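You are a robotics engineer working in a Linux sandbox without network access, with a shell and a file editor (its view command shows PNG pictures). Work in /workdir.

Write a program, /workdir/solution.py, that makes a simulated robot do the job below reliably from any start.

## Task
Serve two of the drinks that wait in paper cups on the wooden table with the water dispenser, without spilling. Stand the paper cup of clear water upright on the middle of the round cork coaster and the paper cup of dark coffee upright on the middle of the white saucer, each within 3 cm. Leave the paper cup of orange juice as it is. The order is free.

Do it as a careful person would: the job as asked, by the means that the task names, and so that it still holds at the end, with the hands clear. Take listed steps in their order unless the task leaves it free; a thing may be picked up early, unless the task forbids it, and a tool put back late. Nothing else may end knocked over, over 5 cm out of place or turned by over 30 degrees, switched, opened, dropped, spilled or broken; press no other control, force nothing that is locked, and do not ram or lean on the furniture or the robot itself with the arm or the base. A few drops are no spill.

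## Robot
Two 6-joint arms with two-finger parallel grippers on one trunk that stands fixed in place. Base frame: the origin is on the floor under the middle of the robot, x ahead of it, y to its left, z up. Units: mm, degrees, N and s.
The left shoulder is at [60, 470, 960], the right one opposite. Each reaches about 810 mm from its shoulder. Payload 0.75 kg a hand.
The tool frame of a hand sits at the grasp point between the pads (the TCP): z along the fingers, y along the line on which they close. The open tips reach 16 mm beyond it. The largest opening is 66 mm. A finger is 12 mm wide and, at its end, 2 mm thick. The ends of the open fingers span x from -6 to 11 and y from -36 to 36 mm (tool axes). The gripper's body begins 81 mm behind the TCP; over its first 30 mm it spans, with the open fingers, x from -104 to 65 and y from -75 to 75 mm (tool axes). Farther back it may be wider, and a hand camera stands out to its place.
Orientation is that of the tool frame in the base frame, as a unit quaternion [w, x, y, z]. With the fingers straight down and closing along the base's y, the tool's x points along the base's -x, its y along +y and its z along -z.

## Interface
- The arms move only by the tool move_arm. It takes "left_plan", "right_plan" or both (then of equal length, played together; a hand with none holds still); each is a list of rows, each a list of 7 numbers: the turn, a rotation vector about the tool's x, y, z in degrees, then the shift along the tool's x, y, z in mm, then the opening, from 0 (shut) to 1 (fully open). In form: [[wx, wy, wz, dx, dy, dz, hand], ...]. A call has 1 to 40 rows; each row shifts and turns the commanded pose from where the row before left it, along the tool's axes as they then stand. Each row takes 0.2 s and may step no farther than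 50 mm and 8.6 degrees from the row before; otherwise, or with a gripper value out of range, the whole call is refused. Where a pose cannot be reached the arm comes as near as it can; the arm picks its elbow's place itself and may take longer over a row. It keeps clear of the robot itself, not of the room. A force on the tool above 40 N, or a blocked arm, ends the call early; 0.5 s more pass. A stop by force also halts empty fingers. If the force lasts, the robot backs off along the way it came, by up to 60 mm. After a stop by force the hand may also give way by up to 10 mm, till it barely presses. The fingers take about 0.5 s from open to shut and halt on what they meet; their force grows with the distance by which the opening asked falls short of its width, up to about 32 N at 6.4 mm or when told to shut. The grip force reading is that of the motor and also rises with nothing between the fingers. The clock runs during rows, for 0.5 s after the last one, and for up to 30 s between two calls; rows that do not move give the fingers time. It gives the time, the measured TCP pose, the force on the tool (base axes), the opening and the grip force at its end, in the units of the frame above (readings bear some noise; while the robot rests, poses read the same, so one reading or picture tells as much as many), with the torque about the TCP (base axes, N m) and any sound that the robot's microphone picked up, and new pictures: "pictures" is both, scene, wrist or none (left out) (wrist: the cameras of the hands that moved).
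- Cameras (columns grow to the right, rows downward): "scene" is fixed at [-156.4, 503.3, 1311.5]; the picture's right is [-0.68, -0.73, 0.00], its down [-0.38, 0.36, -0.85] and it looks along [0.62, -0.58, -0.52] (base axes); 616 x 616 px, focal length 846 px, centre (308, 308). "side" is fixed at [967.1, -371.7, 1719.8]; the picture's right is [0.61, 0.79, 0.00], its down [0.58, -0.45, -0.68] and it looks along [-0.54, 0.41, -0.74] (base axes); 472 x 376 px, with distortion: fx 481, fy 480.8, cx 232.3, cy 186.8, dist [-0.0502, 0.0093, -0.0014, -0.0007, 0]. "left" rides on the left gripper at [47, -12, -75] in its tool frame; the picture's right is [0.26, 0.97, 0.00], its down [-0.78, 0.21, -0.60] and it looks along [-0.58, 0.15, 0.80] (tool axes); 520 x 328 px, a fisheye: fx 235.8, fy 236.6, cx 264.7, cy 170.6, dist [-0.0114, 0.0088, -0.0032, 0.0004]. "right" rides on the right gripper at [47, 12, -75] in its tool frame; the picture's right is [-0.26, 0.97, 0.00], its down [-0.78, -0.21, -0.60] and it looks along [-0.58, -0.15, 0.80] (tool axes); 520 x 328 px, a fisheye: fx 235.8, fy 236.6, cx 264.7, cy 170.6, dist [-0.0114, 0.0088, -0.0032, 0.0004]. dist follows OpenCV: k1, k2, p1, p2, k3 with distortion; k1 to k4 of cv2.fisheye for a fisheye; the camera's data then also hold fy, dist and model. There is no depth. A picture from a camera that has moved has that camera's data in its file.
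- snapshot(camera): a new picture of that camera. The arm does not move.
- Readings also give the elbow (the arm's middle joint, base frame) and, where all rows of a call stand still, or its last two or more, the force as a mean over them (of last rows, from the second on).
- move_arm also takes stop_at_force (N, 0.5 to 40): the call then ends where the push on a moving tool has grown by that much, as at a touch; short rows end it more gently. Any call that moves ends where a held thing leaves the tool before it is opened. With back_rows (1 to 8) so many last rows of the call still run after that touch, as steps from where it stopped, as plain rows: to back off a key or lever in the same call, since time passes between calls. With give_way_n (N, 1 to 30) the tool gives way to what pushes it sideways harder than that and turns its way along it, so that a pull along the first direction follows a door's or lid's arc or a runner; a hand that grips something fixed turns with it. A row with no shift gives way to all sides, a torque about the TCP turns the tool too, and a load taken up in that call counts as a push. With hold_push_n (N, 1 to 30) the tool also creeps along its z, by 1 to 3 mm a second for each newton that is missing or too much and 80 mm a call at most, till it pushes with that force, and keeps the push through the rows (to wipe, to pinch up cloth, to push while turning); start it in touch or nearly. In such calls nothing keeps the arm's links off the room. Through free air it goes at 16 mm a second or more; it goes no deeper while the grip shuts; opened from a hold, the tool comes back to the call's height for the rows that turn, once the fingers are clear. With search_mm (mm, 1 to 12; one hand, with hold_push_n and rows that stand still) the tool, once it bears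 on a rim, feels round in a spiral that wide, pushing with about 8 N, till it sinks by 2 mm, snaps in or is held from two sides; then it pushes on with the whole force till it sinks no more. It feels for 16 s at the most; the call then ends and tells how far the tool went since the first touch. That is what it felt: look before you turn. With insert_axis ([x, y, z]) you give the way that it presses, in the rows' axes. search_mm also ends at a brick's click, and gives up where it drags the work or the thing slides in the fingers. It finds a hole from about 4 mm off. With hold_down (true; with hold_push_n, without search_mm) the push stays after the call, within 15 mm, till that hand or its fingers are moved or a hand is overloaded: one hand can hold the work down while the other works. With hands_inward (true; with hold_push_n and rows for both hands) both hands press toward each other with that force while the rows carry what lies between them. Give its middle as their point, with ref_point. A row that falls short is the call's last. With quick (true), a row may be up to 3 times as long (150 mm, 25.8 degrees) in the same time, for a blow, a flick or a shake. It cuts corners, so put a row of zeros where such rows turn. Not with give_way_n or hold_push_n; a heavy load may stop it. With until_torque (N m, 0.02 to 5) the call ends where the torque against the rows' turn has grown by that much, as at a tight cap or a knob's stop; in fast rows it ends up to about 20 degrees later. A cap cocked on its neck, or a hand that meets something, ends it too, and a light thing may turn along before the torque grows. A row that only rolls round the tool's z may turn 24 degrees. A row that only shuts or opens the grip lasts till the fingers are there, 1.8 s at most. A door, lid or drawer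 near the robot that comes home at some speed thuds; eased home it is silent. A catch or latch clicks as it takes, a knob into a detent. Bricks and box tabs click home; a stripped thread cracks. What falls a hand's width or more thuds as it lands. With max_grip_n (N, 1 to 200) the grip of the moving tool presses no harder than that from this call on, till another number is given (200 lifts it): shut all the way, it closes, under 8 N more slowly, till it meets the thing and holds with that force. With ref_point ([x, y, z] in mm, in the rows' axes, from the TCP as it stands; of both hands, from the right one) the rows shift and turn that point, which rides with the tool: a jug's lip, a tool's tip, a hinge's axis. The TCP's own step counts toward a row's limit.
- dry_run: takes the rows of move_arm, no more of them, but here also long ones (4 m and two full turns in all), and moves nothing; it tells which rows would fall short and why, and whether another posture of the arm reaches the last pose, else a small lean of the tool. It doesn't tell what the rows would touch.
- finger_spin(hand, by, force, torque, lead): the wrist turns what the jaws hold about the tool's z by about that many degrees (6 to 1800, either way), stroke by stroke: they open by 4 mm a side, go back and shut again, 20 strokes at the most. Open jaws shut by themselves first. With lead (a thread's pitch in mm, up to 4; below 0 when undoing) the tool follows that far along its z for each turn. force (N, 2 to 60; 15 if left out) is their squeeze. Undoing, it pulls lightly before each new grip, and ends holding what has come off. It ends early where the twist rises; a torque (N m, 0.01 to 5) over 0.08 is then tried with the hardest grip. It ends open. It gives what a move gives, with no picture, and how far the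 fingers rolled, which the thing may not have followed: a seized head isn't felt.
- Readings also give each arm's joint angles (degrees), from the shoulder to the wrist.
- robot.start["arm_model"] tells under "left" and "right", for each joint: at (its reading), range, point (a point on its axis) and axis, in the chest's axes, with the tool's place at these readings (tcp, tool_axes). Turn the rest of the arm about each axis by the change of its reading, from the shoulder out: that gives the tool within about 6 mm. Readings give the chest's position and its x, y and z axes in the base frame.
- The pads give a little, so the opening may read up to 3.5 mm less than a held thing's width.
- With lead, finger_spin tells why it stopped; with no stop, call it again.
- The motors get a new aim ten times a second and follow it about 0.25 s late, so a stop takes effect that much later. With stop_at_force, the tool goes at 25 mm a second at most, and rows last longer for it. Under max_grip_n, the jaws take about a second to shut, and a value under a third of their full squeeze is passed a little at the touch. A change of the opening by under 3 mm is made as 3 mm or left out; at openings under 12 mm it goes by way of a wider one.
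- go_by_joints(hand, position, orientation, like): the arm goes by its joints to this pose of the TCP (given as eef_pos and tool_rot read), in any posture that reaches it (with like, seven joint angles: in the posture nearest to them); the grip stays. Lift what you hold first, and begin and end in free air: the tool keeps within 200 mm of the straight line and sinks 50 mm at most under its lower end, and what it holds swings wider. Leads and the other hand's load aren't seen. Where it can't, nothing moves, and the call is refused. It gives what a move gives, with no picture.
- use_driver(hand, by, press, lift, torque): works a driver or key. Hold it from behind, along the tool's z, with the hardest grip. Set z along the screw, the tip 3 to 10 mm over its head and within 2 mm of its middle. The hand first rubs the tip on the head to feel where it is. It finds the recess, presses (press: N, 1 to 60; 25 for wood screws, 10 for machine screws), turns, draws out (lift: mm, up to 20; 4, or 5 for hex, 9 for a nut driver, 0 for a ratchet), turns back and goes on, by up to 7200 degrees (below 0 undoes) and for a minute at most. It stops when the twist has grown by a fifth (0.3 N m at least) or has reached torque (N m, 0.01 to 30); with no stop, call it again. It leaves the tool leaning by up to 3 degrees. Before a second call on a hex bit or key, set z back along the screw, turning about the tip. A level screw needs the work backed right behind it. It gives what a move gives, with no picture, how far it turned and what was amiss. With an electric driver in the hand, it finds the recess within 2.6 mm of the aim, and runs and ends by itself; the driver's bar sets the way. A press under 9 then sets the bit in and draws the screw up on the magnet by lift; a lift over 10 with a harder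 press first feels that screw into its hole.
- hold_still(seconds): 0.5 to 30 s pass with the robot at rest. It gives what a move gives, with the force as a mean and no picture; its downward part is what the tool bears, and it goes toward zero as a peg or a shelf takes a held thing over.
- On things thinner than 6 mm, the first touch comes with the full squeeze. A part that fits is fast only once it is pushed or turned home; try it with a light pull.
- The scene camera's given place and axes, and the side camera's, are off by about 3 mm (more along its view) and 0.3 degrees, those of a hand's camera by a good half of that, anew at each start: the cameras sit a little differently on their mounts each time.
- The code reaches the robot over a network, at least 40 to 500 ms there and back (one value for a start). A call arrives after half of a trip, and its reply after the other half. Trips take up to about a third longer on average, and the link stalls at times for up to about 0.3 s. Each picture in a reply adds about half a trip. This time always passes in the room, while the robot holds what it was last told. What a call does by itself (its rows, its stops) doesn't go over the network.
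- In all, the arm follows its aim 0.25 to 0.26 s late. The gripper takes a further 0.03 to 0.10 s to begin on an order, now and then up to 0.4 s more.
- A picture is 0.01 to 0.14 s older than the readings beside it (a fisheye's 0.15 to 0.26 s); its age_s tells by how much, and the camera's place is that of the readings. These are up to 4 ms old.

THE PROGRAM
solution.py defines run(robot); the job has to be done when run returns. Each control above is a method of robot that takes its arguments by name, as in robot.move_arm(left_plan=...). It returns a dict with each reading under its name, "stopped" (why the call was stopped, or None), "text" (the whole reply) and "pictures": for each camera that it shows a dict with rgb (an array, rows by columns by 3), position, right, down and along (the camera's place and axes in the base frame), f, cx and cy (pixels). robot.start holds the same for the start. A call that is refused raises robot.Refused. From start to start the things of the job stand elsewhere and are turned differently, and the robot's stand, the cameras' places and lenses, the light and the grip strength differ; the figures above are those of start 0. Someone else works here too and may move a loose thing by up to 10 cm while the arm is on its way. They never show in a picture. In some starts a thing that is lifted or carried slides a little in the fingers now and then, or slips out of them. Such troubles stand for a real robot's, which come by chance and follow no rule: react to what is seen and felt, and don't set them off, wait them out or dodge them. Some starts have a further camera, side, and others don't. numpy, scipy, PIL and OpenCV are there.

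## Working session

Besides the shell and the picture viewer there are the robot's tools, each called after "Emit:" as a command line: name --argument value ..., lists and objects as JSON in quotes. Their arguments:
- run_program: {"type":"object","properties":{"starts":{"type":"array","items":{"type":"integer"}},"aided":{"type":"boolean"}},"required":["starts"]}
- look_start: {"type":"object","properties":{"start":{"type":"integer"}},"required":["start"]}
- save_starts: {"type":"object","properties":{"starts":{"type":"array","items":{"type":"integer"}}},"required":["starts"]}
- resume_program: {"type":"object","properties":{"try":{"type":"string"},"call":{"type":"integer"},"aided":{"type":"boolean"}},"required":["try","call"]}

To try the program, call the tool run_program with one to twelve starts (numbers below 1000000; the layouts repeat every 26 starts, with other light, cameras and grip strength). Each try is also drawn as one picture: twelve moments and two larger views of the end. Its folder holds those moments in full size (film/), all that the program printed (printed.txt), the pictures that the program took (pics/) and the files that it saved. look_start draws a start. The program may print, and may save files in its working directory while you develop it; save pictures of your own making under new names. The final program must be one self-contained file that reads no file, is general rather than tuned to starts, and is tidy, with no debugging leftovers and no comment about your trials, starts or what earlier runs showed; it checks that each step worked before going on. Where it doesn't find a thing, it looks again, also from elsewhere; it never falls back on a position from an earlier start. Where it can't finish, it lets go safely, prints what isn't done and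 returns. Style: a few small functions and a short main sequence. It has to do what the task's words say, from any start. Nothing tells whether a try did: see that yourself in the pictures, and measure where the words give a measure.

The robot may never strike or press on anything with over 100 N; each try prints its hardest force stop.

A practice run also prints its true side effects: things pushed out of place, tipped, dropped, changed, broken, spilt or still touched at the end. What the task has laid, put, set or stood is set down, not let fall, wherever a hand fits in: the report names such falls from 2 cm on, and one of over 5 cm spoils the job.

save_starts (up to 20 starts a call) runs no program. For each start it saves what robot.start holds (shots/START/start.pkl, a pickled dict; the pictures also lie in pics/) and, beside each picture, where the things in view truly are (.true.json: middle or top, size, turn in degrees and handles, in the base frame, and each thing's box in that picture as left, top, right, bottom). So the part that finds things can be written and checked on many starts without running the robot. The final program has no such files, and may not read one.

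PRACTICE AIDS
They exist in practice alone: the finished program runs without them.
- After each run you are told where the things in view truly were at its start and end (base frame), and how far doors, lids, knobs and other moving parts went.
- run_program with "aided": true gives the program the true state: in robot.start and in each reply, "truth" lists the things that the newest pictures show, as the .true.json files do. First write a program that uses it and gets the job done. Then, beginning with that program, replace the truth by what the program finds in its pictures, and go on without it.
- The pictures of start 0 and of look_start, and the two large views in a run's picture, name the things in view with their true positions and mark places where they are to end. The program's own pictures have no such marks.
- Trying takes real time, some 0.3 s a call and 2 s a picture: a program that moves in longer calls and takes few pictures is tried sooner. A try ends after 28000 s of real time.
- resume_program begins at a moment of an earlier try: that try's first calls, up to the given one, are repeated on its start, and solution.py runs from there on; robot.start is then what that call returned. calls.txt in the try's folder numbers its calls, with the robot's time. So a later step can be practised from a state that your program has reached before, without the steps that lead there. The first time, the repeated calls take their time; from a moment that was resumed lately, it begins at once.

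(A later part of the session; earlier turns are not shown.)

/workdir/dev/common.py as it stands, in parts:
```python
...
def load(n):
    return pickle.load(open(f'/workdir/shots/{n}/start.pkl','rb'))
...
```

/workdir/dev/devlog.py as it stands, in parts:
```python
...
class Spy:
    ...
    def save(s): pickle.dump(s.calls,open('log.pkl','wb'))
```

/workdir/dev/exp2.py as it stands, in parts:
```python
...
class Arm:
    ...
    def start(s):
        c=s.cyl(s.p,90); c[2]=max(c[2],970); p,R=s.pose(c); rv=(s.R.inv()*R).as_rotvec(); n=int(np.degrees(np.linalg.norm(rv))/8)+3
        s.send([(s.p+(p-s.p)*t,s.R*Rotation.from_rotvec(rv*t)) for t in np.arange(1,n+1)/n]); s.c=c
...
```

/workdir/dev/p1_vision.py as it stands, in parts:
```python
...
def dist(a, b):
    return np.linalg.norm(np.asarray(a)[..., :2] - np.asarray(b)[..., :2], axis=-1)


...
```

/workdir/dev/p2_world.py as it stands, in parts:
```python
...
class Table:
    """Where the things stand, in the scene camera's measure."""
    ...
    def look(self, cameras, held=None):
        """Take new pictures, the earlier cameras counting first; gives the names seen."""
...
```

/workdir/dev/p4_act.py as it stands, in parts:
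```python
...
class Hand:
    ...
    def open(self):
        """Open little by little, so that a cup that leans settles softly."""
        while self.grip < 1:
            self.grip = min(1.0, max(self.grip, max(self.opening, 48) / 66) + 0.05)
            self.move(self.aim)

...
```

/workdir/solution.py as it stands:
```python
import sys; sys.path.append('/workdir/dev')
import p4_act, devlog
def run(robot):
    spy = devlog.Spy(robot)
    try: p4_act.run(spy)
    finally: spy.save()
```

```bash
cd /workdir; python dev/t_exit.py runs/030_* 2>&1 | cut -c1-330; grep -H "yaw" runs/030_*/log.txt; for r in 030_start58 030_start32; do echo == $r; f=runs/$r/log.txt; n=$(grep -n "slip match" $f | tail -1 | cut -d: -f1); tail -n +$((n+5)) $f | head -34 | cut -c1-260; done
```

```text
== runs/030_start110
 grasp [-4.1 1.7 46.3] slide -2 tilt max 6 lev [41] | down 6/1(5/1) 6/0(4/0) 6/0(4/0) 6/0(5/-1) | out 6,-3,39 11,2,36 22,-1,45 29,-2,54 57,-2,72 | moved [377, 12, 796, 0] [377, 12, 796, 0]
 grasp [-5. -1. 45.7] slide -6 tilt max 7 lev [40] | down 13/2(14/0) 11/2(12/0) 7/2(8/0) 6/0(6/-1) | out 6,1,46 3,-1,44 17,2,50 25,1,60 41,2,73 | moved [283, 115, 796, 0] [283, 115, 796, 0]
== runs/030_start32
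 grasp [-5.1 -1.4 45.7] slide -0 tilt max 2 lev [] | down 17/2(16/-2) 13/2(12/-2) 7/2(6/-2) 6/1(5/1) | out 1,2,43 4,-2,39 26,-0,42 28,1,56 57,-0,72 | moved [375, 7, 796, 1] [375, 7, 796, 1]
 grasp [-4.8 -1.5 45.6] slide 0 tilt max 2 lev [] | down 12/2(11/-2) 9/2(8/-2) 7/1(6/-2) 6/0(6/-0) | out 3,-2,43 -0,-5,39 15,-1,47 24,-2,60 44,-5,78 | moved [278, 117, 796, 0] [278, 118, 796, 0]
== runs/030_start51
 grasp [-5.3 3.3 47.6] slide -0 tilt max 3 lev [] | down 27/3(26/-3) 16/3(16/-3) 11/3(10/-3) 7/1(6/-1) | out 2,-0,45 4,-1,44 22,-0,38 25,0,50 51,-0,70 | moved [490, -144, 797, 1] [490, -144, 797, 1]
 grasp [-6.9 -1.4 46.2] slide -0 tilt max 4 lev [] | down 14/2(14/2) 12/2(12/2) 7/2(8/2) 6/0(6/-0) | out 5,1,39 4,1,38 14,-0,46 28,0,58 48,0,73 | moved [304, 76, 796, 0] [304, 76, 796, 0]
== runs/030_start52
 grasp [-2.5 0.3 46.2] slide 0 tilt max 2 lev [] | down 15/2(15/-2) 12/2(12/-2) 7/2(8/-2) 6/0(7/0) | out 0,-1,39 2,-0,41 22,-1,47 24,2,56 44,-1,75 | moved [297, 151, 796, 0] [297, 151, 796, 0]
 grasp [-4.6 0.6 46.2] slide -0 tilt max 2 lev [] | down 12/2(11/-2) 7/2(7/-2) 7/1(6/-1) 6/0(5/0) | out 0,-3,43 5,2,37 23,-1,47 27,-1,57 44,-2,69 | moved [476, -16, 796, 0] [475, -16, 796, 0]
== runs/030_start58
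 grasp [-5.2 -2.3 46. ] slide -0 tilt max 2 lev [] | down 19/2(17/-3) 14/2(12/-2) 8/1(6/-2) 6/1(4/-1) | out 4,0,42 4,0,36 24,-2,46 28,2,55 53,0,68 | moved [375, 4, 796, 1] [375, 4, 796, 1]
 grasp [-5.4 -0.2 47.5] slide 0 tilt max 2 lev [] | down 21/2(21/-3) 14/2(13/-2) 10/1(9/-1) 6/1(6/0) | out !7.6] ["left hand out of reach, approached as far as the arm can: row 2 (row 2: the arm wou 1,-2,48 -3,-5,40 18,-1,48 24,-3,59 43,-3,75 | moved [276, 115, 796, 1] [276, 115, 796, 1]
== runs/030_start84
 grasp [-4.7 -0.5 45.7] slide 0 tilt max 2 lev [] | down 18/2(16/-3) 11/2(10/-2) 7/1(5/-2) 6/1(4/-0) | out 1,1,44 6,-1,38 26,-2,40 26,0,56 48,-0,65 | moved [375, 7, 796, 1] [375, 7, 796, 1]
 grasp [-4.4 -2.2 46.8] slide -0 tilt max 2 lev [] | down 13/2(13/-2) 10/2(10/-2) 7/1(7/-1) 6/0(6/-0) | out 2,1,44 3,1,42 18,3,50 24,0,60 45,4,77 | moved [280, 119, 796, 0] [281, 120, 796, 0]
runs/030_start110/log.txt:  yaw 0.0
runs/030_start110/log.txt:  yaw -24.0
runs/030_start32/log.txt:  yaw 0.0
runs/030_start32/log.txt:  yaw -24.0
runs/030_start51/log.txt:  yaw 0.0
runs/030_start51/log.txt:  yaw -0.0
runs/030_start52/log.txt:  yaw -0.0
runs/030_start52/log.txt:  yaw -0.0
runs/030_start58/log.txt:  yaw 0.0
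runs/030_start58/log.txt:  yaw -24.0
runs/030_start84/log.txt:  yaw 0.0
runs/030_start84/log.txt:  yaw -24.0
== 030_start58
#142 t227.3 L 3 rows d [0. 0. 0.] at [256.9 101.2 809.2] open 62.1 0.0 F [-3.6  4.9  5.9] j456 [  0.1 -24.4  -7.7]  
#143 t228.8 L 3 rows d [0. 0. 0.] at [257.1 100.8 809.5] open 65.9 0.0 F [-2.4  2.8  4.7] j456 [  0.  -24.5  -7.7]  
#144 t230.1 L 4 rows d [ 8.7 -0.8  3.6] at [257.2 100.1 809.4] open 65.9 0.1 F [-1.9 -0.3  6.5] j456 [ -0.1 -24.9  -7.6]  ["left hand out of reach, approached as far as the arm can: row 2 (row 2: the arm would meet the robot's body; short by 5.0 mm and 0.0 deg
#145 t231.8 L 4 rows d [4.3 1.5 2.5] at [257.1 100.3 807.4] open 65.9 0.1 F [-2.9  1.2  7.6] j456 [ -0.4 -25.3  -7.5]  
  yaw -24.0
#152  cup fit 0.57 foot-tcp [  1.4  -1.6 -47.5] lean [-0.7 -4.7]
#153 t240.7 L 23 rows d [ 0.  -1.6 -0.3] at [255.1 102.4 805.7] open 65.9 0.0 F [-7.8  6.6  6.2] j456 [-57.1 -30.5  19.7]  
#154 t242.4 L 4 rows d [ 7.1 -0.7  5.3] at [255.6 102.1 797.8] open 65.9 0.0 F [-3.2  3.6  7.2] j456 [-54.7 -31.4  17.1]  
#155  cup fit 0.57 foot-tcp [ -2.8  -5.4 -40.5] lean [-2.3 -5.2]
#156 t244.8 L 3 rows d [-0.7 -5.4 -0. ] at [253.8 101.5 798.2] open 65.9 0.0 F [0.6 0.9 4.9] j456 [-55.5 -31.8  17.3]  
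#157 t246.3 L 3 rows d [-0.5 -3.6  0. ] at [253.6 101.5 798.1] open 65.9 0.0 F [0.2 0.4 4.5] j456 [-55.5 -31.8  17.3]  
#158 t247.8 L 3 rows d [-0.5 -3.4  0. ] at [253.5 101.5 798. ] open 65.9 0.1 F [0.3 0.2 3.8] j456 [-55.5 -31.8  17.3]  
#159 t249.7 L 5 rows d [  1.6  -3.8 -22.1] at [247.4 120.2 803.7] open 65.9 0.0 F [  5.7  -8.8 -10.6] j456 [-58.1 -31.8  18.8]  
#160  cup fit 0.60 foot-tcp [ 17.8  -1.  -48. ] lean [-0.3 -3.2]
#161 t252.3 L 4 rows d [ -1.8  -0.3 -12.7] at [246.8 127.1 814.1] open 65.9 0.1 F [ 7.3 -8.4 -9.6] j456 [-60.  -31.4  21. ]  
#162  cup fit 0.60 foot-tcp [ 24.5  -2.7 -59. ] lean [ 0.3 -4. ]
#163 t255.0 L 5 rows d [  0.9  -1.7 -25.4] at [241.8 145.6 829.8] open 65.9 0.1 F [ 6.5 -9.7 -9.6] j456 [-62.8 -31.3  23.3]  
#164  cup fit 0.74 foot-tcp [ 43.   -3.2 -75.1] lean [-0.5 -4.5]
#165 t262.0 L 26 rows d [ -3.4 -22.4 -25.6] at [217.2 158.4 849.2] open 65.9 0.0 F [  5.3  -6.  -12. ] j456 [  0.1 -20.9  -7.6]  
#166 t265.3 L 12 rows d [ -2.7   0.4 -80.4] at [193.5 209.1 910.2] open 65.9 0.0 F [  6.9 -11.5  -5.6] j456 [-4.5 -2.4 -3.7]  
#167 t267.0 L 4 rows d [-30.5   4.1 -27.8] at [190.  211.2 945.5] open 65.9 0.1 F [ -0.1  -1.5 -13.1] j456 [ 0.  10.7 -7.9]  
#168 t269.1 L 0 rows d [0. 0. 0.] at [420.4 404.9 974.8] open 65.9 0.0 F [-12.7   3.2  -5.7] j456 [ 0.1 63.1 -0.2]  
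  look scene:#169    saucer [270.3 109.7] 0.59;    coaster [378.3  -1.3] 0.46;    water [376.3  -0.6] 0.86;    coffee [277.5 110. ] 0.8;
  look side:#170    coaster [376.2   5.6] 0.48;
PLAN []
== 030_start32
#158 t196.3 L 3 rows d [0. 0. 0.] at [257.1 105.  803.6] open 64.8 0.0 F [-1.7 -0.1  5.6] j456 [  0.  -26.7  -7.7]  
#159 t197.5 L 3 rows d [2.4 0.6 1.4] at [258.  105.1 803. ] open 64.8 0.1 F [-0.3 -1.5  6.6] j456 [ -0.5 -27.1  -7.4]  
  yaw -24.0
#166  cup fit 0.60 foot-tcp [  3.2  -1.9 -42.8] lean [-1.9 -7.8]
#167 t203.8 L 23 rows d [ 0.  -1.9 -0.3] at [253.9 108.2 800. ] open 64.8 0.0 F [-7.9  7.3  6.4] j456 [-55.7 -30.9  17.9]  
#168 t205.0 L 3 rows d [0.3 1.9 0. ] at [255.2 108.5 800.4] open 64.8 0.2 F [-8.   6.6  5.7] j456 [-56.5 -30.9  18.5]  
#169 t206.2 L 3 rows d [0.9 0.5 3.9] at [257.2 107.1 796.9] open 64.8 0.0 F [-6.3  8.1  7.8] j456 [-55.7 -31.   18. ]  
#170  cup fit 0.58 foot-tcp [ -0.4  -5.1 -38.8] lean [-2.6 -4.7]
#171 t207.8 L 3 rows d [-0.7 -5.   0. ] at [254.8 104.9 797.6] open 64.8 0.1 F [-3.   1.7  4.7] j456 [-55.9 -31.2  17.7]  
#172 t209.0 L 3 rows d [-0.3 -2.5  0. ] at [253.7 104.1 797.6] open 64.8 0.1 F [0.3 1.5 4.2] j456 [-55.8 -31.2  17.7]  
#173 t210.6 L 5 rows d [  0.9  -1.5 -22.8] at [249.6 120.4 803.9] open 64.8 0.1 F [  5.5  -9.7 -10.6] j456 [-58.1 -31.3  19.3]  
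#174  cup fit 0.62 foot-tcp [ 14.6  -0.7 -47.2] lean [-0.4 -4.2]
#175 t212.3 L 4 rows d [ -0.3  -0.3 -15.6] at [247.6 130.4 816.8] open 64.8 0.0 F [  6.4  -8.8 -11.1] j456 [-60.5 -31.1  21.5]  
        TRUE paper cup [278.0, 118.0, 796.0] tilt 0
#176  cup fit 0.61 foot-tcp [ 23.9  -1.8 -60.3] lean [-0.5 -4.1]
#177 t214.2 L 5 rows d [  2.4  -0.7 -24.9] at [245.8 151.2 833.7] open 64.8 0.1 F [  7.7  -6.5 -10. ] j456 [-64.2 -30.5  25.1]  
#178  cup fit 0.78 foot-tcp [ 44.2  -5.4 -78.1] lean [-0.2 -4.3]
#179 t220.4 L 26 rows d [ -1.7 -24.4 -23.2] at [219.2 161.2 849.9] open 64.8 0.1 F [  6.8  -8.  -11. ] j456 [ -0.4 -20.8  -7. ]  
#180 t223.4 L 12 rows d [ -2.6   0.4 -79.4] at [194.1 210.3 908.1] open 64.8 0.1 F [ 6.  -9.8 -6.2] j456 [-1.9 -2.6 -5.8]  
#181 t224.8 L 4 rows d [-30.1   4.  -27.4] at [189.2 214.2 942.7] open 64.8 0.1 F [  0.7  -1.1 -12.1] j456 [-6.  10.3 -1.1]  
#182 t226.7 L 0 rows d [0. 0. 0.] at [420.3 405.4 974.8] open 64.8 0.0 F [-12.7   1.5  -5.4] j456 [-0.2 63.2 -0.1]  
  look scene:#183    saucer [264.6 119.7] 0.77;    coaster [379.8   6.7] 0.63;    water [377.    9.1] 0.72;    coffee [276.8 123.3] 0.71;
  look side:#184    saucer [273.5 111.1] 0.59;    coaster [379.5   1.9] 0.47;    water [380.2   3.5] 0.82;    coffee [282.1 114.5] 0.78;    juice [525.2 408.3] 0.38;
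PLAN []
```

```bash
cd /workdir; cat > dev/t_moved.py <<'E'
import sys,pickle,glob,numpy as np
for f in sorted(glob.glob('/workdir/runs/*/log.pkl')):
    try: C=pickle.load(open(f,'rb'))
    except Exception as e: print(f,'ERR'); continue
    first={}; out=[]; held=False
    for n,(name,k,r) in enumerate(C):
        if name=='move_arm' and 'max_grip_n' in k: held=True
        for t in r.get('truth') or []:
            if 'centre' not in t or t['name'] not in('paper cup','saucer','coaster'): continue
            if t['name']=='paper cup' and held: continue
            L=first.setdefault(t['name'],[]); c=np.array(t['centre'][:2])
            if all(np.linalg.norm(c-x)>6 for x in L):
                L.append(c)
                if len(L)>(3 if t['name']=='paper cup' else 1): out.append((n,t['name'],c.tolist()))
    if first: print(f.split('/')[-2],out or '',end='; ')
E
python dev/t_moved.py; echo; grep -l "has been moved\|replan" runs/*/log.txt runs/*/printed.txt
```

```text
Traceback (most recent call last):
  File "/workdir/dev/t_moved.py", line 6, in <module>
    for n,(name,k,r) in enumerate(C):
          ^^^^^^^^^^
ValueError: too many values to unpack (expected 3)
```

```bash
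cd /workdir; sed -i 's/    first={}; out=\[\]; held=False/    if not isinstance(C,list) or len(C[0])!=3: continue\n    first={}; out=[]; held=False/' dev/t_moved.py; python dev/t_moved.py; echo; grep -l "has been moved\|replan" runs/*/log.txt runs/*/printed.txt
```

```text
008_start1 ; 009_start26 ; 009_start30 ; 009_start32 ; 009_start36 ; 009_start37 ; 009_start38 ; 011_start32 ; 011_start39 ; 011_start40 ; 011_start41 ; 011_start42 ; 011_start43 [(143, 'coaster', [551.0, -96.0])]; 011_start44 ; 011_start45 ; 011_start46 ; 011_start47 ; 011_start48 ; 011_start49 ; 014_start32 ; 014_start41 ; 014_start43 ; 015_start41 ; 015_start43 [(176, 'coaster', [535.0, -102.0])]; 016_start41 ; 016_start43 ; 017_start26 ; 017_start36 ; 017_start41 ; 017_start43 ; 018_start26 ; 018_start36 ; 018_start41 ; 018_start43 ; 019_start36 ; 019_start41 ; 019_start43 ; 020_start36 ; 020_start43 ; 021_start32 ; 021_start41 ; 021_start43 ; 022_start26 ; 022_start36 ; 022_start37 ; 022_start38 ; 022_start41 [(57, 'saucer', [385.0, 60.0])]; 022_start43 ; 024_start26 ; 024_start32 ; 024_start36 ; 024_start41 ; 024_start43 ; 025_start26 ; 025_start32 ; 025_start36 ; 025_start41 ; 026_start29 ; 026_start31 ; 026_start32 ; 026_start43 ; 026_start45 ; 026_start58 ; 027_start29 ; 027_start32 ; 027_start43 ; 027_start46 ; 027_start58 ; 027_start84 ; 028_start110 ; 028_start32 ; 028_start58 ; 028_start84 ; 029_start110 ; 029_start32 ; 029_start58 ; 029_start84 ; 030_start110 ; 030_start32 ; 030_start51 ; 030_start52 ; 030_start58 ; 030_start84 ; 
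```

```bash
cd /workdir; cat > dev/stub_moved.py <<'E'
"""Dev only: the fixed cameras report a false place for one thing till the n-th look, as if it were moved then."""
import sys; sys.path.append('/workdir/dev')
import numpy as np, p4_act, devlog
from p4_act import *
def run(robot):
    spy = devlog.Spy(robot)
    rng=np.random.default_rng(int(abs(robot.start['left_eef_pos'][0])*10+abs(robot.start['right_eef_pos'][1])*1000))
    st={'looks':0,'fake':None}
    mode=rng.choice(['cup','goal','goal','other']); real=Table.sightings; look=Table.look; pl=p4_act.plan
    def plan_(table,sh,held=None):
        if st['fake'] is None:
            first=pl(table,sh)[0]; other=[c for c in GOALS if c!=first.cup][0]
            for _ in range(200):
                name={'cup':first.cup,'goal':GOALS[first.cup],'other':rng.choice([other,GOALS[other],'juice'])}[mode]
                a=rng.uniform(0,6.3); xy=table.things[name]+rng.uniform(25,100)*np.array([np.cos(a),np.sin(a)])
                R={'saucer':78,'coaster':53}
                if all(dist(xy,v)>R.get(n,38)+R.get(name,38) for n,v in table.things.items() if n!=name) and xy[0]>290:
                    old=table.things[name]; table.things[name]=xy
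                    if pl(table,sh): break
                    table.things[name]=old
            st.update(fake=(name,xy),looks=0,until=rng.integers(0,3) if mode=='cup' else rng.integers(1,5))
            print('FAKE',mode,name,xy.round(),'true',old.round(),'until look',st['until']); log('FAKE',st)
        return pl(table,sh,held)
    def sight(self,cam,shift):
        seen=real(self,cam,shift)
        if st['fake'] and st['looks']<=st['until']: seen[st['fake'][0]]=st['fake'][1]-shift
        return seen
    def look_(self,cams,held=None):
        st['looks']+=1
        return look(self,cams,held)
    sg=p4_act.sight_goal; wd=p4_act.withdraw
    def sg_(*a): st['until']=-1; return sg(*a)
    def wd_(*a): st['until']=-1; return wd(*a)
    p4_act.plan=plan_; Table.sightings=sight; Table.look=look_; p4_act.sight_goal=sg_; p4_act.withdraw=wd_
    try: p4_act.run(spy)
    finally: spy.save()
E
cp dev/stub_moved.py solution.py
```

```text
(no output)
```

Emit:
run_program --starts '[53,54,55,56,57,59,60,61,62,63]' --aided true

```text
start 53: the program ran to its end; ended at 194 s after 157 calls; force stops 0; side effects: none; picture: runs/031_start53/film.png
truly, at the start (base frame, mm): paper cup middle [556.0, 11.0, 790.0], turned 131.0 degrees; coaster top [462.0, -52.0, 756.0], turned 143.0 degrees; paper cup middle [468.0, 175.0, 790.0], turned -177.0 degrees; saucer top [375.0, 77.0, 756.0], turned -45.0 degrees; saucer middle [375.0, 77.0, 760.0], turned -45.0 degrees; coaster middle [462.0, -52.0, 753.0], turned 143.0 degrees; paper cup middle [630.0, 374.0, 790.0], turned -45.0 degrees
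truly, at the end (base frame, mm): paper cup middle [467.0, -54.0, 796.0], turned 132.0 degrees; coaster top [462.0, -52.0, 756.0], turned 143.0 degrees; paper cup middle [377.0, 80.0, 796.0], turned 167.0 degrees; saucer top [375.0, 77.0, 756.0], turned -45.0 degrees; paper cup middle [630.0, 374.0, 790.0], turned -45.0 degrees; saucer middle [375.0, 77.0, 760.0], turned -45.0 degrees; coaster middle [462.0, -52.0, 753.0], turned 143.0 degrees
truly, parts that move: hot tap lever turns from 0 (shut) to 13 (open) degrees: -0 at the start, -0 to -0 on the way, -0 at the end; cold tap lever turns from 0 (shut) to 13 (open) degrees: -0 at the start, -0 to -0 on the way, -0 at the end
FAKE goal coaster [433. -56.] true [462. -56.] until look 4
The coffee is on the saucer.
The water is on the coaster.

start 54: the program ran to its end; ended at 275 s after 171 calls; force stops 0; side effects: none; picture: runs/031_start54/film.png
truly, at the start (base frame, mm): paper cup middle [569.0, -57.0, 790.0], turned -146.0 degrees; coaster top [409.0, -133.0, 756.0], turned -38.0 degrees; paper cup middle [535.0, 209.0, 790.0], turned -176.0 degrees; saucer top [350.0, 114.0, 756.0], turned -56.0 degrees; coaster middle [409.0, -133.0, 753.0], turned -38.0 degrees; saucer middle [350.0, 114.0, 760.0], turned -56.0 degrees; hot tap lever middle [763.0, -136.0, 913.0], turned to -0.0 degrees (shut 0.0, open 13.0)
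truly, at the end (base frame, mm): paper cup middle [411.0, -129.0, 796.0], turned -142.0 degrees; coaster top [410.0, -132.0, 756.0], turned -38.0 degrees; paper cup middle [351.0, 112.0, 796.0], turned 163.0 degrees; saucer top [350.0, 114.0, 756.0], turned -56.0 degrees; paper cup middle [624.0, 370.0, 790.0], turned -45.0 degrees; coaster middle [410.0, -132.0, 753.0], turned -38.0 degrees; saucer middle [350.0, 114.0, 760.0], turned -56.0 degrees; hot tap lever middle [763.0, -136.0, 913.0], turned to -0.0 degrees (shut 0.0, open 13.0)
truly, parts that move: hot tap lever turns from 0 (shut) to 13 (open) degrees: -0 at the start, -0 to -0 on the way, -0 at the end; cold tap lever turns from 0 (shut) to 13 (open) degrees: -0 at the start, -0 to -0 on the way, -0 at the end; dispenser power switch turns from -12 (shut) to 12 (open) degrees: -12 at the start, -12 to -12 on the way, -12 at the end
FAKE goal coaster [437. -57.] true [ 404. -130.] until look 2
The coffee is on the saucer.
The water is on the coaster.

start 55: the program ran to its end; ended at 237 s after 169 calls; force stops 0; side effects: none; picture: runs/031_start55/film.png
truly, at the start (base frame, mm): paper cup middle [606.0, 69.0, 790.0], turned 9.0 degrees; coaster top [532.0, -66.0, 756.0], turned 131.0 degrees; paper cup middle [531.0, 235.0, 790.0], turned 158.0 degrees; saucer top [356.0, 95.0, 756.0], turned -31.0 degrees; saucer middle [356.0, 95.0, 760.0], turned -31.0 degrees; coaster middle [532.0, -66.0, 753.0], turned 131.0 degrees; paper cup middle [640.0, 456.0, 790.0], turned -45.0 degrees
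truly, at the end (base frame, mm): paper cup middle [532.0, -69.0, 796.0], turned -3.0 degrees; coaster top [532.0, -67.0, 756.0], turned 131.0 degrees; paper cup middle [364.0, 93.0, 796.0], turned 134.0 degrees; paper cup middle [640.0, 456.0, 790.0], turned -45.0 degrees; saucer middle [356.0, 95.0, 760.0], turned -31.0 degrees; coaster middle [532.0, -67.0, 753.0], turned 131.0 degrees
truly, parts that move: hot tap lever turns from 0 (shut) to 13 (open) degrees: -0 at the start, -0 to -0 on the way, -0 at the end; cold tap lever turns from 0 (shut) to 13 (open) degrees: -0 at the start, -0 to -0 on the way, -0 at the end
FAKE goal saucer [291.  43.] true [350. 100.] until look 3
The coffee is on the saucer.
The water is on the coaster.

start 56: the program ran to its end; ended at 407 s after 240 calls; force stops 0; side effects: none; picture: runs/031_start56/film.png
truly, at the start (base frame, mm): paper cup middle [617.0, 70.0, 790.0], turned 97.0 degrees; coaster top [479.0, -1.0, 756.0], turned -36.0 degrees; paper cup middle [561.0, 193.0, 790.0], turned -160.0 degrees; saucer top [363.0, 92.0, 756.0], turned -43.0 degrees; saucer middle [363.0, 92.0, 760.0], turned -43.0 degrees; coaster middle [479.0, -1.0, 753.0], turned -36.0 degrees; paper cup middle [617.0, 433.0, 790.0], turned -45.0 degrees
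truly, at the end (base frame, mm): paper cup middle [480.0, -1.0, 796.0], turned 80.0 degrees; coaster top [479.0, -1.0, 756.0], turned -36.0 degrees; paper cup middle [363.0, 88.0, 796.0], turned 176.0 degrees; saucer top [364.0, 92.0, 756.0], turned -43.0 degrees; paper cup middle [617.0, 433.0, 790.0], turned -45.0 degrees; saucer middle [364.0, 92.0, 760.0], turned -43.0 degrees
truly, parts that move: hot tap lever turns from 0 (shut) to 13 (open) degrees: -0 at the start, -0 to -0 on the way, -0 at the end; cold tap lever turns from 0 (shut) to 13 (open) degrees: -0 at the start, -0 to -0 on the way, -0 at the end
FAKE goal saucer [425. 147.] true [359.  87.] until look 4
The coffee is on the saucer.
The water is on the coaster.

start 57: the program ran to its end; ended at 218 s after 170 calls; force stops 0; side effects: none; picture: runs/031_start57/film.png
truly, at the start (base frame, mm): paper cup middle [601.0, 51.0, 790.0], turned -66.0 degrees; coaster top [493.0, -51.0, 756.0], turned -136.0 degrees; paper cup middle [533.0, 180.0, 790.0], turned 159.0 degrees; saucer top [348.0, 105.0, 756.0], turned -45.0 degrees; coaster middle [493.0, -51.0, 753.0], turned -136.0 degrees; saucer middle [348.0, 105.0, 760.0], turned -45.0 degrees; paper cup middle [602.0, 402.0, 790.0], turned -45.0 degrees
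truly, at the end (base frame, mm): paper cup middle [491.0, -55.0, 796.0], turned -80.0 degrees; coaster top [493.0, -51.0, 756.0], turned -136.0 degrees; paper cup middle [348.0, 102.0, 796.0], turned 137.0 degrees; saucer top [348.0, 105.0, 756.0], turned -45.0 degrees; paper cup middle [602.0, 402.0, 790.0], turned -45.0 degrees; saucer middle [348.0, 105.0, 760.0], turned -45.0 degrees; coaster middle [493.0, -51.0, 753.0], turned -136.0 degrees
truly, parts that move: hot tap lever turns from 0 (shut) to 13 (open) degrees: -0 at the start, -0 to -0 on the way, -0 at the end; cold tap lever turns from 0 (shut) to 13 (open) degrees: -0 at the start, -0 to -0 on the way, -0 at the end
FAKE cup coffee [496. 218.] true [535. 172.] until look 0
Moving the coffee: something has been moved.
The coffee is on the saucer.
The water is on the coaster.

start 59: the program ran to its end; ended at 218 s after 162 calls; force stops 0; side effects: none; picture: runs/031_start59/film.png
truly, at the start (base frame, mm): paper cup middle [577.0, -62.0, 790.0], turned 147.0 degrees; coaster top [466.0, -127.0, 756.0], turned -45.0 degrees; paper cup middle [477.0, 171.0, 790.0], turned 72.0 degrees; saucer top [387.0, 33.0, 756.0], turned -32.0 degrees; coaster middle [466.0, -127.0, 753.0], turned -45.0 degrees; saucer middle [387.0, 33.0, 760.0], turned -32.0 degrees; paper cup middle [600.0, 333.0, 790.0], turned -45.0 degrees
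truly, at the end (base frame, mm): paper cup middle [465.0, -127.0, 796.0], turned 149.0 degrees; coaster top [466.0, -126.0, 756.0], turned -45.0 degrees; paper cup middle [380.0, 30.0, 796.0], turned 51.0 degrees; saucer top [387.0, 33.0, 756.0], turned -32.0 degrees; paper cup middle [600.0, 333.0, 790.0], turned -45.0 degrees; coaster middle [466.0, -126.0, 753.0], turned -45.0 degrees; saucer middle [387.0, 33.0, 760.0], turned -32.0 degrees
truly, parts that move: hot tap lever turns from 0 (shut) to 13 (open) degrees: -0 at the start, -0 to -0 on the way, -0 at the end; cold tap lever turns from 0 (shut) to 13 (open) degrees: -0 at the start, -0 to -0 on the way, -0 at the end
FAKE cup water [506. -24.] true [578. -63.] until look 1
Moving the water: the cup is not where it was.
The coffee is on the saucer.
The water is on the coaster.

start 60: the program ran to its end; ended at 223 s after 160 calls; force stops 0; side effects: none; picture: runs/031_start60/film.png
truly, at the start (base frame, mm): paper cup middle [550.0, 40.0, 790.0], turned 174.0 degrees; coaster top [472.0, -64.0, 756.0], turned -160.0 degrees; paper cup middle [462.0, 180.0, 790.0], turned 118.0 degrees; saucer top [338.0, 95.0, 756.0], turned 145.0 degrees; coaster middle [472.0, -64.0, 753.0], turned -160.0 degrees; paper cup middle [591.0, 342.0, 790.0], turned -45.0 degrees; saucer middle [338.0, 95.0, 760.0], turned 145.0 degrees; hot tap lever middle [763.0, -65.0, 913.0], turned to -0.0 degrees (shut 0.0, open 13.0); cold tap lever middle [829.0, -131.0, 913.0], turned to -0.0 degrees (shut 0.0, open 13.0); drip grille middle [798.0, -96.0, 776.0], turned -45.0 degrees; drip tray middle [798.0, -96.0, 767.0], turned -45.0 degrees
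truly, at the end (base frame, mm): paper cup middle [477.0, -65.0, 796.0], turned 172.0 degrees; coaster top [471.0, -64.0, 756.0], turned -160.0 degrees; paper cup middle [341.0, 93.0, 796.0], turned 100.0 degrees; saucer top [338.0, 95.0, 756.0], turned 145.0 degrees; paper cup middle [591.0, 342.0, 790.0], turned -45.0 degrees; saucer middle [338.0, 95.0, 760.0], turned 145.0 degrees; coaster middle [471.0, -64.0, 753.0], turned -160.0 degrees
truly, parts that move: hot tap lever turns from 0 (shut) to 13 (open) degrees: -0 at the start, -0 to -0 on the way, -0 at the end; cold tap lever turns from 0 (shut) to 13 (open) degrees: -0 at the start, -0 to -0 on the way, -0 at the end
FAKE cup water [529.  95.] true [541.  42.] until look 2
The coffee is on the saucer.
The water is on the coaster.

start 61: the program ran to its end; ended at 214 s after 173 calls; force stops 0; side effects: none; picture: runs/031_start61/film.png
truly, at the start (base frame, mm): paper cup middle [634.0, 71.0, 790.0], turned 0.0 degrees; coaster top [520.0, -32.0, 756.0], turned -26.0 degrees; paper cup middle [580.0, 240.0, 790.0], turned -109.0 degrees; saucer top [407.0, 156.0, 756.0], turned -22.0 degrees; saucer middle [407.0, 156.0, 760.0], turned -22.0 degrees; coaster middle [520.0, -32.0, 753.0], turned -26.0 degrees; paper cup middle [660.0, 414.0, 790.0], turned -45.0 degrees
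truly, at the end (base frame, mm): paper cup middle [520.0, -38.0, 796.0], turned -13.0 degrees; coaster top [520.0, -32.0, 756.0], turned -26.0 degrees; paper cup middle [409.0, 151.0, 796.0], turned -127.0 degrees; saucer top [407.0, 156.0, 756.0], turned -22.0 degrees; paper cup middle [660.0, 414.0, 790.0], turned -45.0 degrees; saucer middle [407.0, 156.0, 760.0], turned -22.0 degrees; coaster middle [520.0, -32.0, 753.0], turned -26.0 degrees
truly, parts that move: hot tap lever turns from 0 (shut) to 13 (open) degrees: -0 at the start, -0 to -0 on the way, -0 at the end; cold tap lever turns from 0 (shut) to 13 (open) degrees: -0 at the start, -0 to -0 on the way, -0 at the end
FAKE cup coffee [534. 283.] true [573. 245.] until look 0
Moving the water: something has been moved.
The coffee is on the saucer.
The water is on the coaster.

start 62: the program ran to its end; ended at 326 s after 275 calls; force stops 0; side effects: none; picture: runs/031_start62/film.png
truly, at the start (base frame, mm): paper cup middle [592.0, 128.0, 790.0], turned -155.0 degrees; coaster top [512.0, -7.0, 756.0], turned -23.0 degrees; paper cup middle [525.0, 255.0, 790.0], turned -177.0 degrees; saucer top [420.0, 149.0, 756.0], turned 132.0 degrees; saucer middle [420.0, 149.0, 760.0], turned 132.0 degrees; coaster middle [512.0, -7.0, 753.0], turned -23.0 degrees; paper cup middle [656.0, 419.0, 790.0], turned -45.0 degrees
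truly, at the end (base frame, mm): paper cup middle [515.0, -3.0, 796.0], turned -168.0 degrees; coaster top [512.0, -5.0, 756.0], turned -23.0 degrees; paper cup middle [422.0, 144.0, 796.0], turned 165.0 degrees; saucer top [420.0, 149.0, 756.0], turned 132.0 degrees; paper cup middle [656.0, 419.0, 790.0], turned -45.0 degrees; saucer middle [420.0, 149.0, 760.0], turned 132.0 degrees
truly, parts that move: hot tap lever turns from 0 (shut) to 13 (open) degrees: -0 at the start, -0 to -0 on the way, -0 at the end; cold tap lever turns from 0 (shut) to 13 (open) degrees: -0 at the start, -0 to -0 on the way, -0 at the end
FAKE other water [604. 207.] true [597. 133.] until look 3
The coffee is on the saucer.
The water is on the coaster.

start 63: the program ran to its end; ended at 363 s after 237 calls; force stops 0; side effects: none; picture: runs/031_start63/film.png
truly, at the start (base frame, mm): paper cup middle [617.0, 95.0, 790.0], turned -143.0 degrees; coaster top [597.0, -66.0, 756.0], turned -41.0 degrees; paper cup middle [520.0, 274.0, 790.0], turned 159.0 degrees; saucer top [376.0, 157.0, 756.0], turned -64.0 degrees; saucer middle [376.0, 157.0, 760.0], turned -64.0 degrees; coaster middle [597.0, -66.0, 753.0], turned -41.0 degrees; paper cup middle [661.0, 477.0, 790.0], turned -45.0 degrees
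truly, at the end (base frame, mm): paper cup middle [599.0, -63.0, 796.0], turned -153.0 degrees; coaster top [597.0, -67.0, 756.0], turned -41.0 degrees; paper cup middle [376.0, 154.0, 796.0], turned 139.0 degrees; saucer top [376.0, 157.0, 756.0], turned -64.0 degrees; paper cup middle [661.0, 477.0, 790.0], turned -45.0 degrees; saucer middle [376.0, 157.0, 760.0], turned -64.0 degrees; coaster middle [597.0, -67.0, 753.0], turned -41.0 degrees
truly, parts that move: hot tap lever turns from 0 (shut) to 13 (open) degrees: -0 at the start, -0 to -0 on the way, -0 at the end; cold tap lever turns from 0 (shut) to 13 (open) degrees: -0 at the start, -0 to -0 on the way, -0 at the end; dispenser power switch turns from -12 (shut) to 12 (open) degrees: -12 at the start, -12 to -12 on the way, -12 at the end
FAKE other coaster [529.  -5.] true [595. -70.] until look 3
The coffee is on the saucer.
The water is on the coaster.
```

```bash
cd /workdir; python - <<'E'
import glob,re,numpy as np
E=[]
for f in sorted(glob.glob('runs/0[23]*/log.txt')):
    for l in open(f):
        m=re.match(r'\s+error \[(.*)\]',l)
        if m:
            e=np.array(m[1].split(),float); E.append(e)
            if np.hypot(*e[:2])>24: print(f,e)
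E=np.array(E); np.set_printoptions(precision=1,suppress=True)
print(len(E),E.mean(0),E.std(0),E.min(0),E.max(0))
D=[]
for f in sorted(glob.glob('runs/0[23]*/log.txt')):
    for l in open(f):
        m=re.match(r'\s+disc ([\d.-]+) seen-guess \[(.*)\]',l)
        if m:
            d=np.array([m[1]]+m[2].split(),float); D.append(d)
            if d[0]<0.27 or np.hypot(*d[1:3])>15: print(f,l.strip())
D=np.array(D); print(len(D),D.mean(0),D.std(0))
E
grep -v "^#.*rows d\|TRUE" runs/031_start60/log.txt | cut -c1-200 | head -50; python dev/t_exit.py runs/031_* | cut -c1-250
```

```text
runs/029_start32/log.txt [  6.2 -29.8   3.4]
10 [ 1.5 -4.5  0.4] [ 4.8 11.6  2.2] [ -6.4 -29.8  -3.5] [7.3 9.  3.4]
runs/021_start41/log.txt disc 0.23 seen-guess [ 9.4  1.5 -3.6]
runs/021_start43/log.txt disc 0.22 seen-guess [-10.7   5.4   3.6]
runs/022_start36/log.txt disc 0.34 seen-guess [ 13.3  16.2 -13.4]
runs/022_start37/log.txt disc 0.25 seen-guess [ 6.8 -6.1 -4.4]
runs/024_start26/log.txt disc 0.18 seen-guess [-1.9  2.5 -0.2]
runs/024_start43/log.txt disc 0.26 seen-guess [ 1.4  4.7 -2.3]
runs/025_start26/log.txt disc 0.26 seen-guess [ 2.4  6.1 -7.8]
runs/025_start41/log.txt disc 0.19 seen-guess [-0.7 -1.8  2.5]
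runs/026_start58/log.txt disc 0.26 seen-guess [-1.2 -4.2 -0.9]
runs/027_start43/log.txt disc 0.24 seen-guess [13.9  2.3 -8.3]
runs/027_start46/log.txt disc 0.28 seen-guess [16.9 -0.6 -6. ]
runs/027_start84/log.txt disc 0.21 seen-guess [-0.7 -8.1 -5.4]
runs/028_start110/log.txt disc 0.25 seen-guess [-9.9  6.7  4.8]
runs/029_start84/log.txt disc 0.19 seen-guess [ 3.3 -9.7 -8.2]
runs/030_start110/log.txt disc 0.25 seen-guess [10.2  1.8 -6.8]
105 [ 0.3  1.9  1.7 -1.6] [0.1 5.4 4.7 3.3]
  look scene:#3    saucer [326.8  98.4] 0.99;    coaster [463.8 -65.4] 0.92;    coffee [451.8 184.2] 0.88;    water [541.1  41.6] 0.82;
  look side:#4    saucer [333.7  98.7] 0.84;    coaster [470.8 -63.8] 0.56;    water [547.6  41.9] 0.55;
  look scene:#5    saucer [326.5  98.7] 0.99;    coaster [463.9 -65.6] 0.92;    coffee [451.8 184.1] 0.88;    water [541.2  41.7] 0.82;
  look side:#6    saucer [333.7  98.7] 0.84;    coaster [470.8 -63.9] 0.56;    water [547.3  42.6] 0.55;    coffee [457.7 183.9] 0.49;
  look left:#7    coaster [456.1 -52.4] 0.5;    coffee [455.9 181.7] 0.82;    juice [592.1 338.4] 0.74;    water [538.3  41.9] 0.39;
FAKE {'looks': 0, 'fake': ('water', array([529.2,  94.7])), 'until': np.int64(2)}
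PLAN [Move(cup='coffee', hand='left', pitch=34.0, to=array([326.5,  98.7])), Move(cup='water', hand='left', pitch=44.0, to=array([463.9, -65.6]))]
  look scene:#10    saucer [327.   98.2] 0.99;    coaster [463.9 -65.5] 0.92;    coffee [451.8 184.2] 0.88;    water [541.2  41.6] 0.82;
  look side:#11    saucer [333.5  98.9] 0.84;    coaster [471.  -63.9] 0.57;    water [547.6  41.9] 0.55;    coffee [458.5 182.6] 0.49;
#12  cup fit 0.77 foot-tcp [ 158.3    0.9 -132.6] lean [ 0.1 -1.9]
#14  cup fit 0.70 foot-tcp [121.7   2.5 -97.9] lean [ 7.6 -0.5]
  look scene:#16    saucer [326.4  98.9] 0.99;    coaster [464.  -65.7] 0.92;    coffee [451.8 184.3] 0.87;    water [541.  42.] 0.82;
  look side:#17    saucer [334.7  97.9] 0.84;    coaster [470.8 -63.9] 0.56;    water [547.6  42. ] 0.55;    coffee [457.8 183.2] 0.48;
#18  cup fit 0.75 foot-tcp [ 55.9  -1.2 -83.1] lean [ 0.4 -1.6]
#20  cup fit 0.81 foot-tcp [ 41.7  -0.3 -60.4] lean [ 0.4 -1.5]
#22  cup fit 0.76 foot-tcp [ 22.2   0.1 -51.1] lean [-0.2 -1.8]
#24  cup fit 0.53 foot-tcp [  2.5   0.9 -36.9] lean [-1.7 -2.2]
#29  cup fit 0.69 foot-tcp [  4.2  -1.1 -47.1] lean [-2.8 -2.6]
  grasp rel [-4.2  1.1 47.1]
#32  error [9.4 3.4 0.7]
#34  slip match 0.99 slide 0.26 swing -0.8 lean -0.6 open 53.3 place [453.5 182.9 790.7]
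#36  slip match 0.99 slide 0.28 swing -0.8 lean -0.9 open 53.3 place [453.7 182.6 795.7]
#38  slip match 0.97 slide 0.37 swing -1.0 lean -1.1 open 53.3 place [388.1 142.2 797.8]
  look scene:#39    saucer [323.9  97.4] 0.95;    coaster [463.9 -65.6] 0.92;    water [541.  42.] 0.82;    coffee [342.1 217.9] 0.48;
    saucer [333.9  96.8] 0.83;    coaster [470.9 -63.8] 0.57;    water [547.5  42.3] 0.57;
  replan [Move(cup='coffee', hand='left', pitch=34.0, to=array([323.9,  97.4])), Move(cup='water', hand='right', pitch=34.0, to=array([463.9, -65.6]))]
#42  slip match 0.94 slide 0.43 swing -1.2 lean -1.3 open 53.3 place [324.8  96.9 798.5]
  look scene:#43    saucer [326.9  99.7] 0.89;    coaster [463.7 -65.4] 0.92;    water [541.4  41.2] 0.82;
  look side:#44    saucer [334.2  97.7] 0.73;    coaster [471.  -64.1] 0.57;    water [547.2  42.8] 0.58;
#45  slip match 0.94 slide 0.44 swing -1.3 lean -1.3 open 53.3 place [324.8  96.9 798.5]
  disc 0.40 seen-guess [ 1.3  6.1 -1. ]
  nudge 0.0
#48  slip match 0.94 slide 0.42 swing -1.2 lean -1.3 open 53.3 place [322.9  95.8 799.3]
#50  slip match 0.94 slide 0.42 swing -1.2 lean -3.3 open 53.3 place [327.3  93.7 791.8]
  slip match 0.95 slide 0.20 swing -0.6 lean -2.7 open 53.3 place [324.8  98.  772.4]
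#54  slip match 0.95 slide 0.13 swing -0.4 lean -2.3 open 53.3 place [321.9  98.4 762.4]
#56  slip match 0.95 slide 0.12 swing -0.2 lean -1.9 open 53.3 place [322.2  98.7 758.7]
#58  slip match 0.96 slide 0.20 swing -0.5 lean -2.1 open 53.3 place [323.5  97.7 755.8]
#60  slip match 0.96 slide 0.25 swing 1.7 lean -0.2 open 53.6 place [323.9  97.2 754.9]
  yaw -0.0
#67  cup fit 0.65 foot-tcp [  4.1   2.7 -43.3] lean [-3.1 -1.5]
#70  cup fit 0.59 foot-tcp [  4.2   0.6 -36.8] lean [-4.  -0.8]
#72  cup fit 0.58 foot-tcp [ 18.5  -0.4 -39.5] lean [-0.7 -1.9]
#74  cup fit 0.56 foot-tcp [ 30.3  -0.7 -54.7] lean [ 1.1 -1.9]
#76  cup fit 0.78 foot-tcp [ 50.3  -1.1 -71.3] lean [ 0.7 -1.7]
  look scene:#81    saucer [326.3  97.3] 0.91;    coaster [463.9 -65.5] 0.92;    coffee [328.5  97.1] 0.87;    water [541.1  41.8] 0.82;
  look side:#82    saucer [334.1  98. ] 0.75;    coaster [471.1 -64. ] 0.56;    coffee [337.7  96.1] 0.71;    water [547.1  42.8] 0.58;
PLAN [Move(cup='water', hand='right', pitch=34.0, to=array([463.9, -65.5]))]
  look scene:#85    saucer [326.   98.5] 0.73;    coaster [464.2 -64.8] 0.9;    coffee [328.8  96.7] 0.83;    water [541.   41.8] 0.83;
  look side:#86    saucer [334.6 103. ] 0.5;    coaster [471.1 -65. ] 0.57;    coffee [337.6  95.4] 0.6;    water [547.1  42.9] 0.58;
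== runs/031_start53
 grasp [-4.1 1.5 45.3] slide 0 tilt max 2 lev [] | down 14/2(13/-2) 10/2(9/-2) 7/1(6/-2) 6/0(5/0) | out 2,-3,44 4,1,38 20,-0,39 28,-0,55 51,-1,72 | moved [378, 81, 796, 0] [377, 80, 796, 0]
 grasp [-4.3 -1.4 44.9] slide -0 tilt max 3 lev [] | down 18/3(16/-3) 12/3(9/-2) 8/2(5/-2) 6/0(4/0) | out 2,-1,45 6,-2,41 20,0,35 28,1,53 51,0,69 | moved [467, -54, 796, 0] [467, -54, 796, 0]
== runs/031_start54
 grasp [-2.3 0.6 46.8] slide 0 tilt max 3 lev [39] | down 8/3(6/3) 7/3(6/2) 6/1(5/2) 6/0(4/-0) | out 5,-1,40 6,-1,36 26,-0,45 24,0,50 50,-1,70 | moved [411, -129, 796, 0] [411, -129, 796, 0]
 grasp [-4.9 -0.5 46.1] slide -10 tilt max 8 lev [43] | down 8/1(7/-0) 6/1(6/-1) 6/0(6/-0) 6/0(6/-1) | out 6,-4,39 9,1,35 15,0,41 29,1,55 50,-1,70 | moved [351, 112, 796, 0] [351, 112, 796, 0]
== runs/031_start55
 grasp [-5. 1.9 46.4] slide 0 tilt max 3 lev [43] | down 12/3(11/2) 9/3(8/2) 7/3(7/2) 6/0(5/-1) | out 2,4,44 2,-3,37 21,4,44 29,-1,58 47,1,73 | moved [366, 94, 796, 0] [364, 93, 796, 0]
 grasp [-5.4 -1. 45.7] slide -0 tilt max 2 lev [] | down 21/2(21/-2) 12/2(12/-2) 7/1(6/-2) 6/0(6/-0) | out 3,-0,41 2,0,41 26,2,41 26,-2,55 44,-2,70 | moved [532, -69, 796, 0] [532, -69, 796, 0]
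== runs/031_start56
 grasp [-6.5 -2.5 46.5] slide -0 tilt max 2 lev [] | down 9/2(8/-2) 3/1(2/-1) 0/0(-1/-0) 0/0(-0/-0) | out 8,-4,41 6,2,37 16,-0,44 30,0,53 49,1,70 | moved [551, 239, 790, 0] [552, 238, 790, 0]
 grasp [-3.5 1.1 48.8] slide -16 tilt max 9 lev [50] | down 14/5(10/-1) 8/4(4/-1) 7/4(4/-1) 7/3(4/0) | out 1,2,42 3,-0,37 24,0,46 22,-0,54 44,-0,76 | moved [478, 2, 797, 3] [480, 0, 796, 0]
 grasp [-4.4 0.4 45.6] slide 0 tilt max 3 lev [39] | down 13/3(13/2) 8/3(9/3) 7/3(8/2) 6/0(6/0) | out -1,0,44 5,2,37 20,-1,41 34,-1,59 53,1,70 | moved [363, 89, 796, 0] [363, 89, 796, 0]
== runs/031_start57
 grasp [-4.3 -0.2 46.2] slide -7 tilt max 12 lev [52] | down 12/1(10/0) 9/1(8/0) 7/1(5/0) 6/0(3/1) | out 0,-1,38 4,-1,36 27,0,47 27,2,55 44,-1,72 | moved [348, 102, 796, 0] [347, 102, 796, 0]
 grasp [-3.5 0.2 50.3] slide -0 tilt max 3 lev [] | down 24/3(23/-3) 14/3(13/-2) 7/2(6/-2) 6/0(5/0) | out 2,-4,47 3,0,38 25,1,41 23,0,52 42,0,78 | moved [492, -54, 796, 0] [492, -54, 796, 0]
== runs/031_start59
 grasp [-4.7 -0. 46.9] slide -1 tilt max 3 lev [] | down 18/3(19/-2) 12/2(11/-1) 7/1(6/0) 6/0(6/2) | out 2,-2,45 2,1,38 21,2,41 37,1,58 44,-1,65 | moved [381, 31, 796, 0] [381, 31, 796, 0]
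 grasp [-6.2 -0.2 45.9] slide 0 tilt max 3 lev [] | down 17/3(15/-3) 13/2(11/-2) 7/2(6/-2) 6/0(4/0) | out 4,1,41 4,1,37 15,1,42 31,-1,58 48,-1,74 | moved [465, -127, 796, 0] [465, -127, 796, 0]
== runs/031_start60
 grasp [-4.2 1.1 47.1] slide 0 tilt max 2 lev [] | down 14/2(12/-2) 10/2(9/-2) 7/2(6/-2) 6/0(5/-0) | out 4,3,43 4,1,37 18,-0,40 30,-1,55 50,-1,71 | moved [341, 93, 796, 0] [341, 93, 796, 0]
 grasp [-4. -0.5 46. ] slide -0 tilt max 5 lev [] | down 18/5(17/-3) 14/5(13/-3) 9/5(8/-2) 6/1(5/1) | out 3,-2,45 6,1,37 18,2,38 31,-2,57 51,-4,66 | moved [478, -67, 796, 1] [478, -67, 796, 1]
== runs/031_start61
 grasp [-7.8 0. 45.6] slide 0 tilt max 2 lev [] | down 15/2(15/-3) 10/2(10/-2) 6/0(7/-1) 6/0(6/-0) | out 5,-1,41 5,-0,36 14,0,42 31,2,56 51,3,67 | moved [408, 152, 796, 0] [408, 152, 796, 0]
 grasp [-4.7 0.1 46.5] slide -0 tilt max 4 lev [] | down 23/4(23/-3) 12/3(11/-2) 7/3(6/-2) 6/1(6/0) | out 8,1,53 5,1,27 20,1,45 22,1,56 45,1,76 | moved [518, -38, 796, 1] [518, -38, 796, 1]
== runs/031_start62
 grasp [-4.4 -0. 50.1] slide -7 tilt max 4 lev [] | down 6/4(6/-3) 2/3(1/-2) 1/3(1/-2) 0/1(-0/1) | out 6,-3,41 6,2,36 16,-3,42 28,0,56 50,-2,66 | moved [581, 296, 790, 1] [581, 295, 790, 1]
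 grasp [-2.8 -2. 50.1] slide -9 tilt max 12 lev [45] | down 8/2(5/0) 7/2(4/0) 6/1(4/0) 6/0(4/1) | out 3,-4,40 3,-2,40 20,-2,40 34,0,58 47,1,64 | moved [511, -9, 796, 0] [515, -3, 796, 0]
 grasp [-5.8 1. 45.4] slide 0 tilt max 3 lev [39] | down 8/3(7/2) 7/3(7/2) 7/1(6/0) 6/0(6/-1) | out 3,-2,43 6,1,38 19,1,39 32,-0,56 50,-2,70 | moved [422, 144, 796, 0] [422, 144, 796, 0]
== runs/031_start63
 grasp [-4.2 0.1 46.1] slide 0 tilt max 2 lev [] | down 8/2(8/-2) 7/2(6/-3) 7/2(7/-3) 6/0(6/-1) | out 6,-3,38 7,0,36 16,-1,41 31,-1,55 49,-1,70 | moved [376, 154, 796, 0] [376, 154, 796, 0]
 grasp [-3.9 0.6 48.7] slide -6 tilt max 3 lev [] | down 9/2(8/-2) 2/2(1/-2) 0/1(-0/-1) 1/2(-0/2) | out 2,-3,46 3,-0,41 22,0,37 28,1,58 46,2,72 | moved [572, 22, 791, 2] [572, 22, 791, 2]
 grasp [-3.7 1.3 46.8] slide -7 tilt max 5 lev [39] | down 10/2(10/-0) 7/2(6/-0) 6/2(6/0) 6/2(6/1) | out 4,4,46 4,-1,37 20,-1,38 31,-1,55 52,3,68 | moved [600, -63, 796, 2] [600, -63, 796, 2]
```

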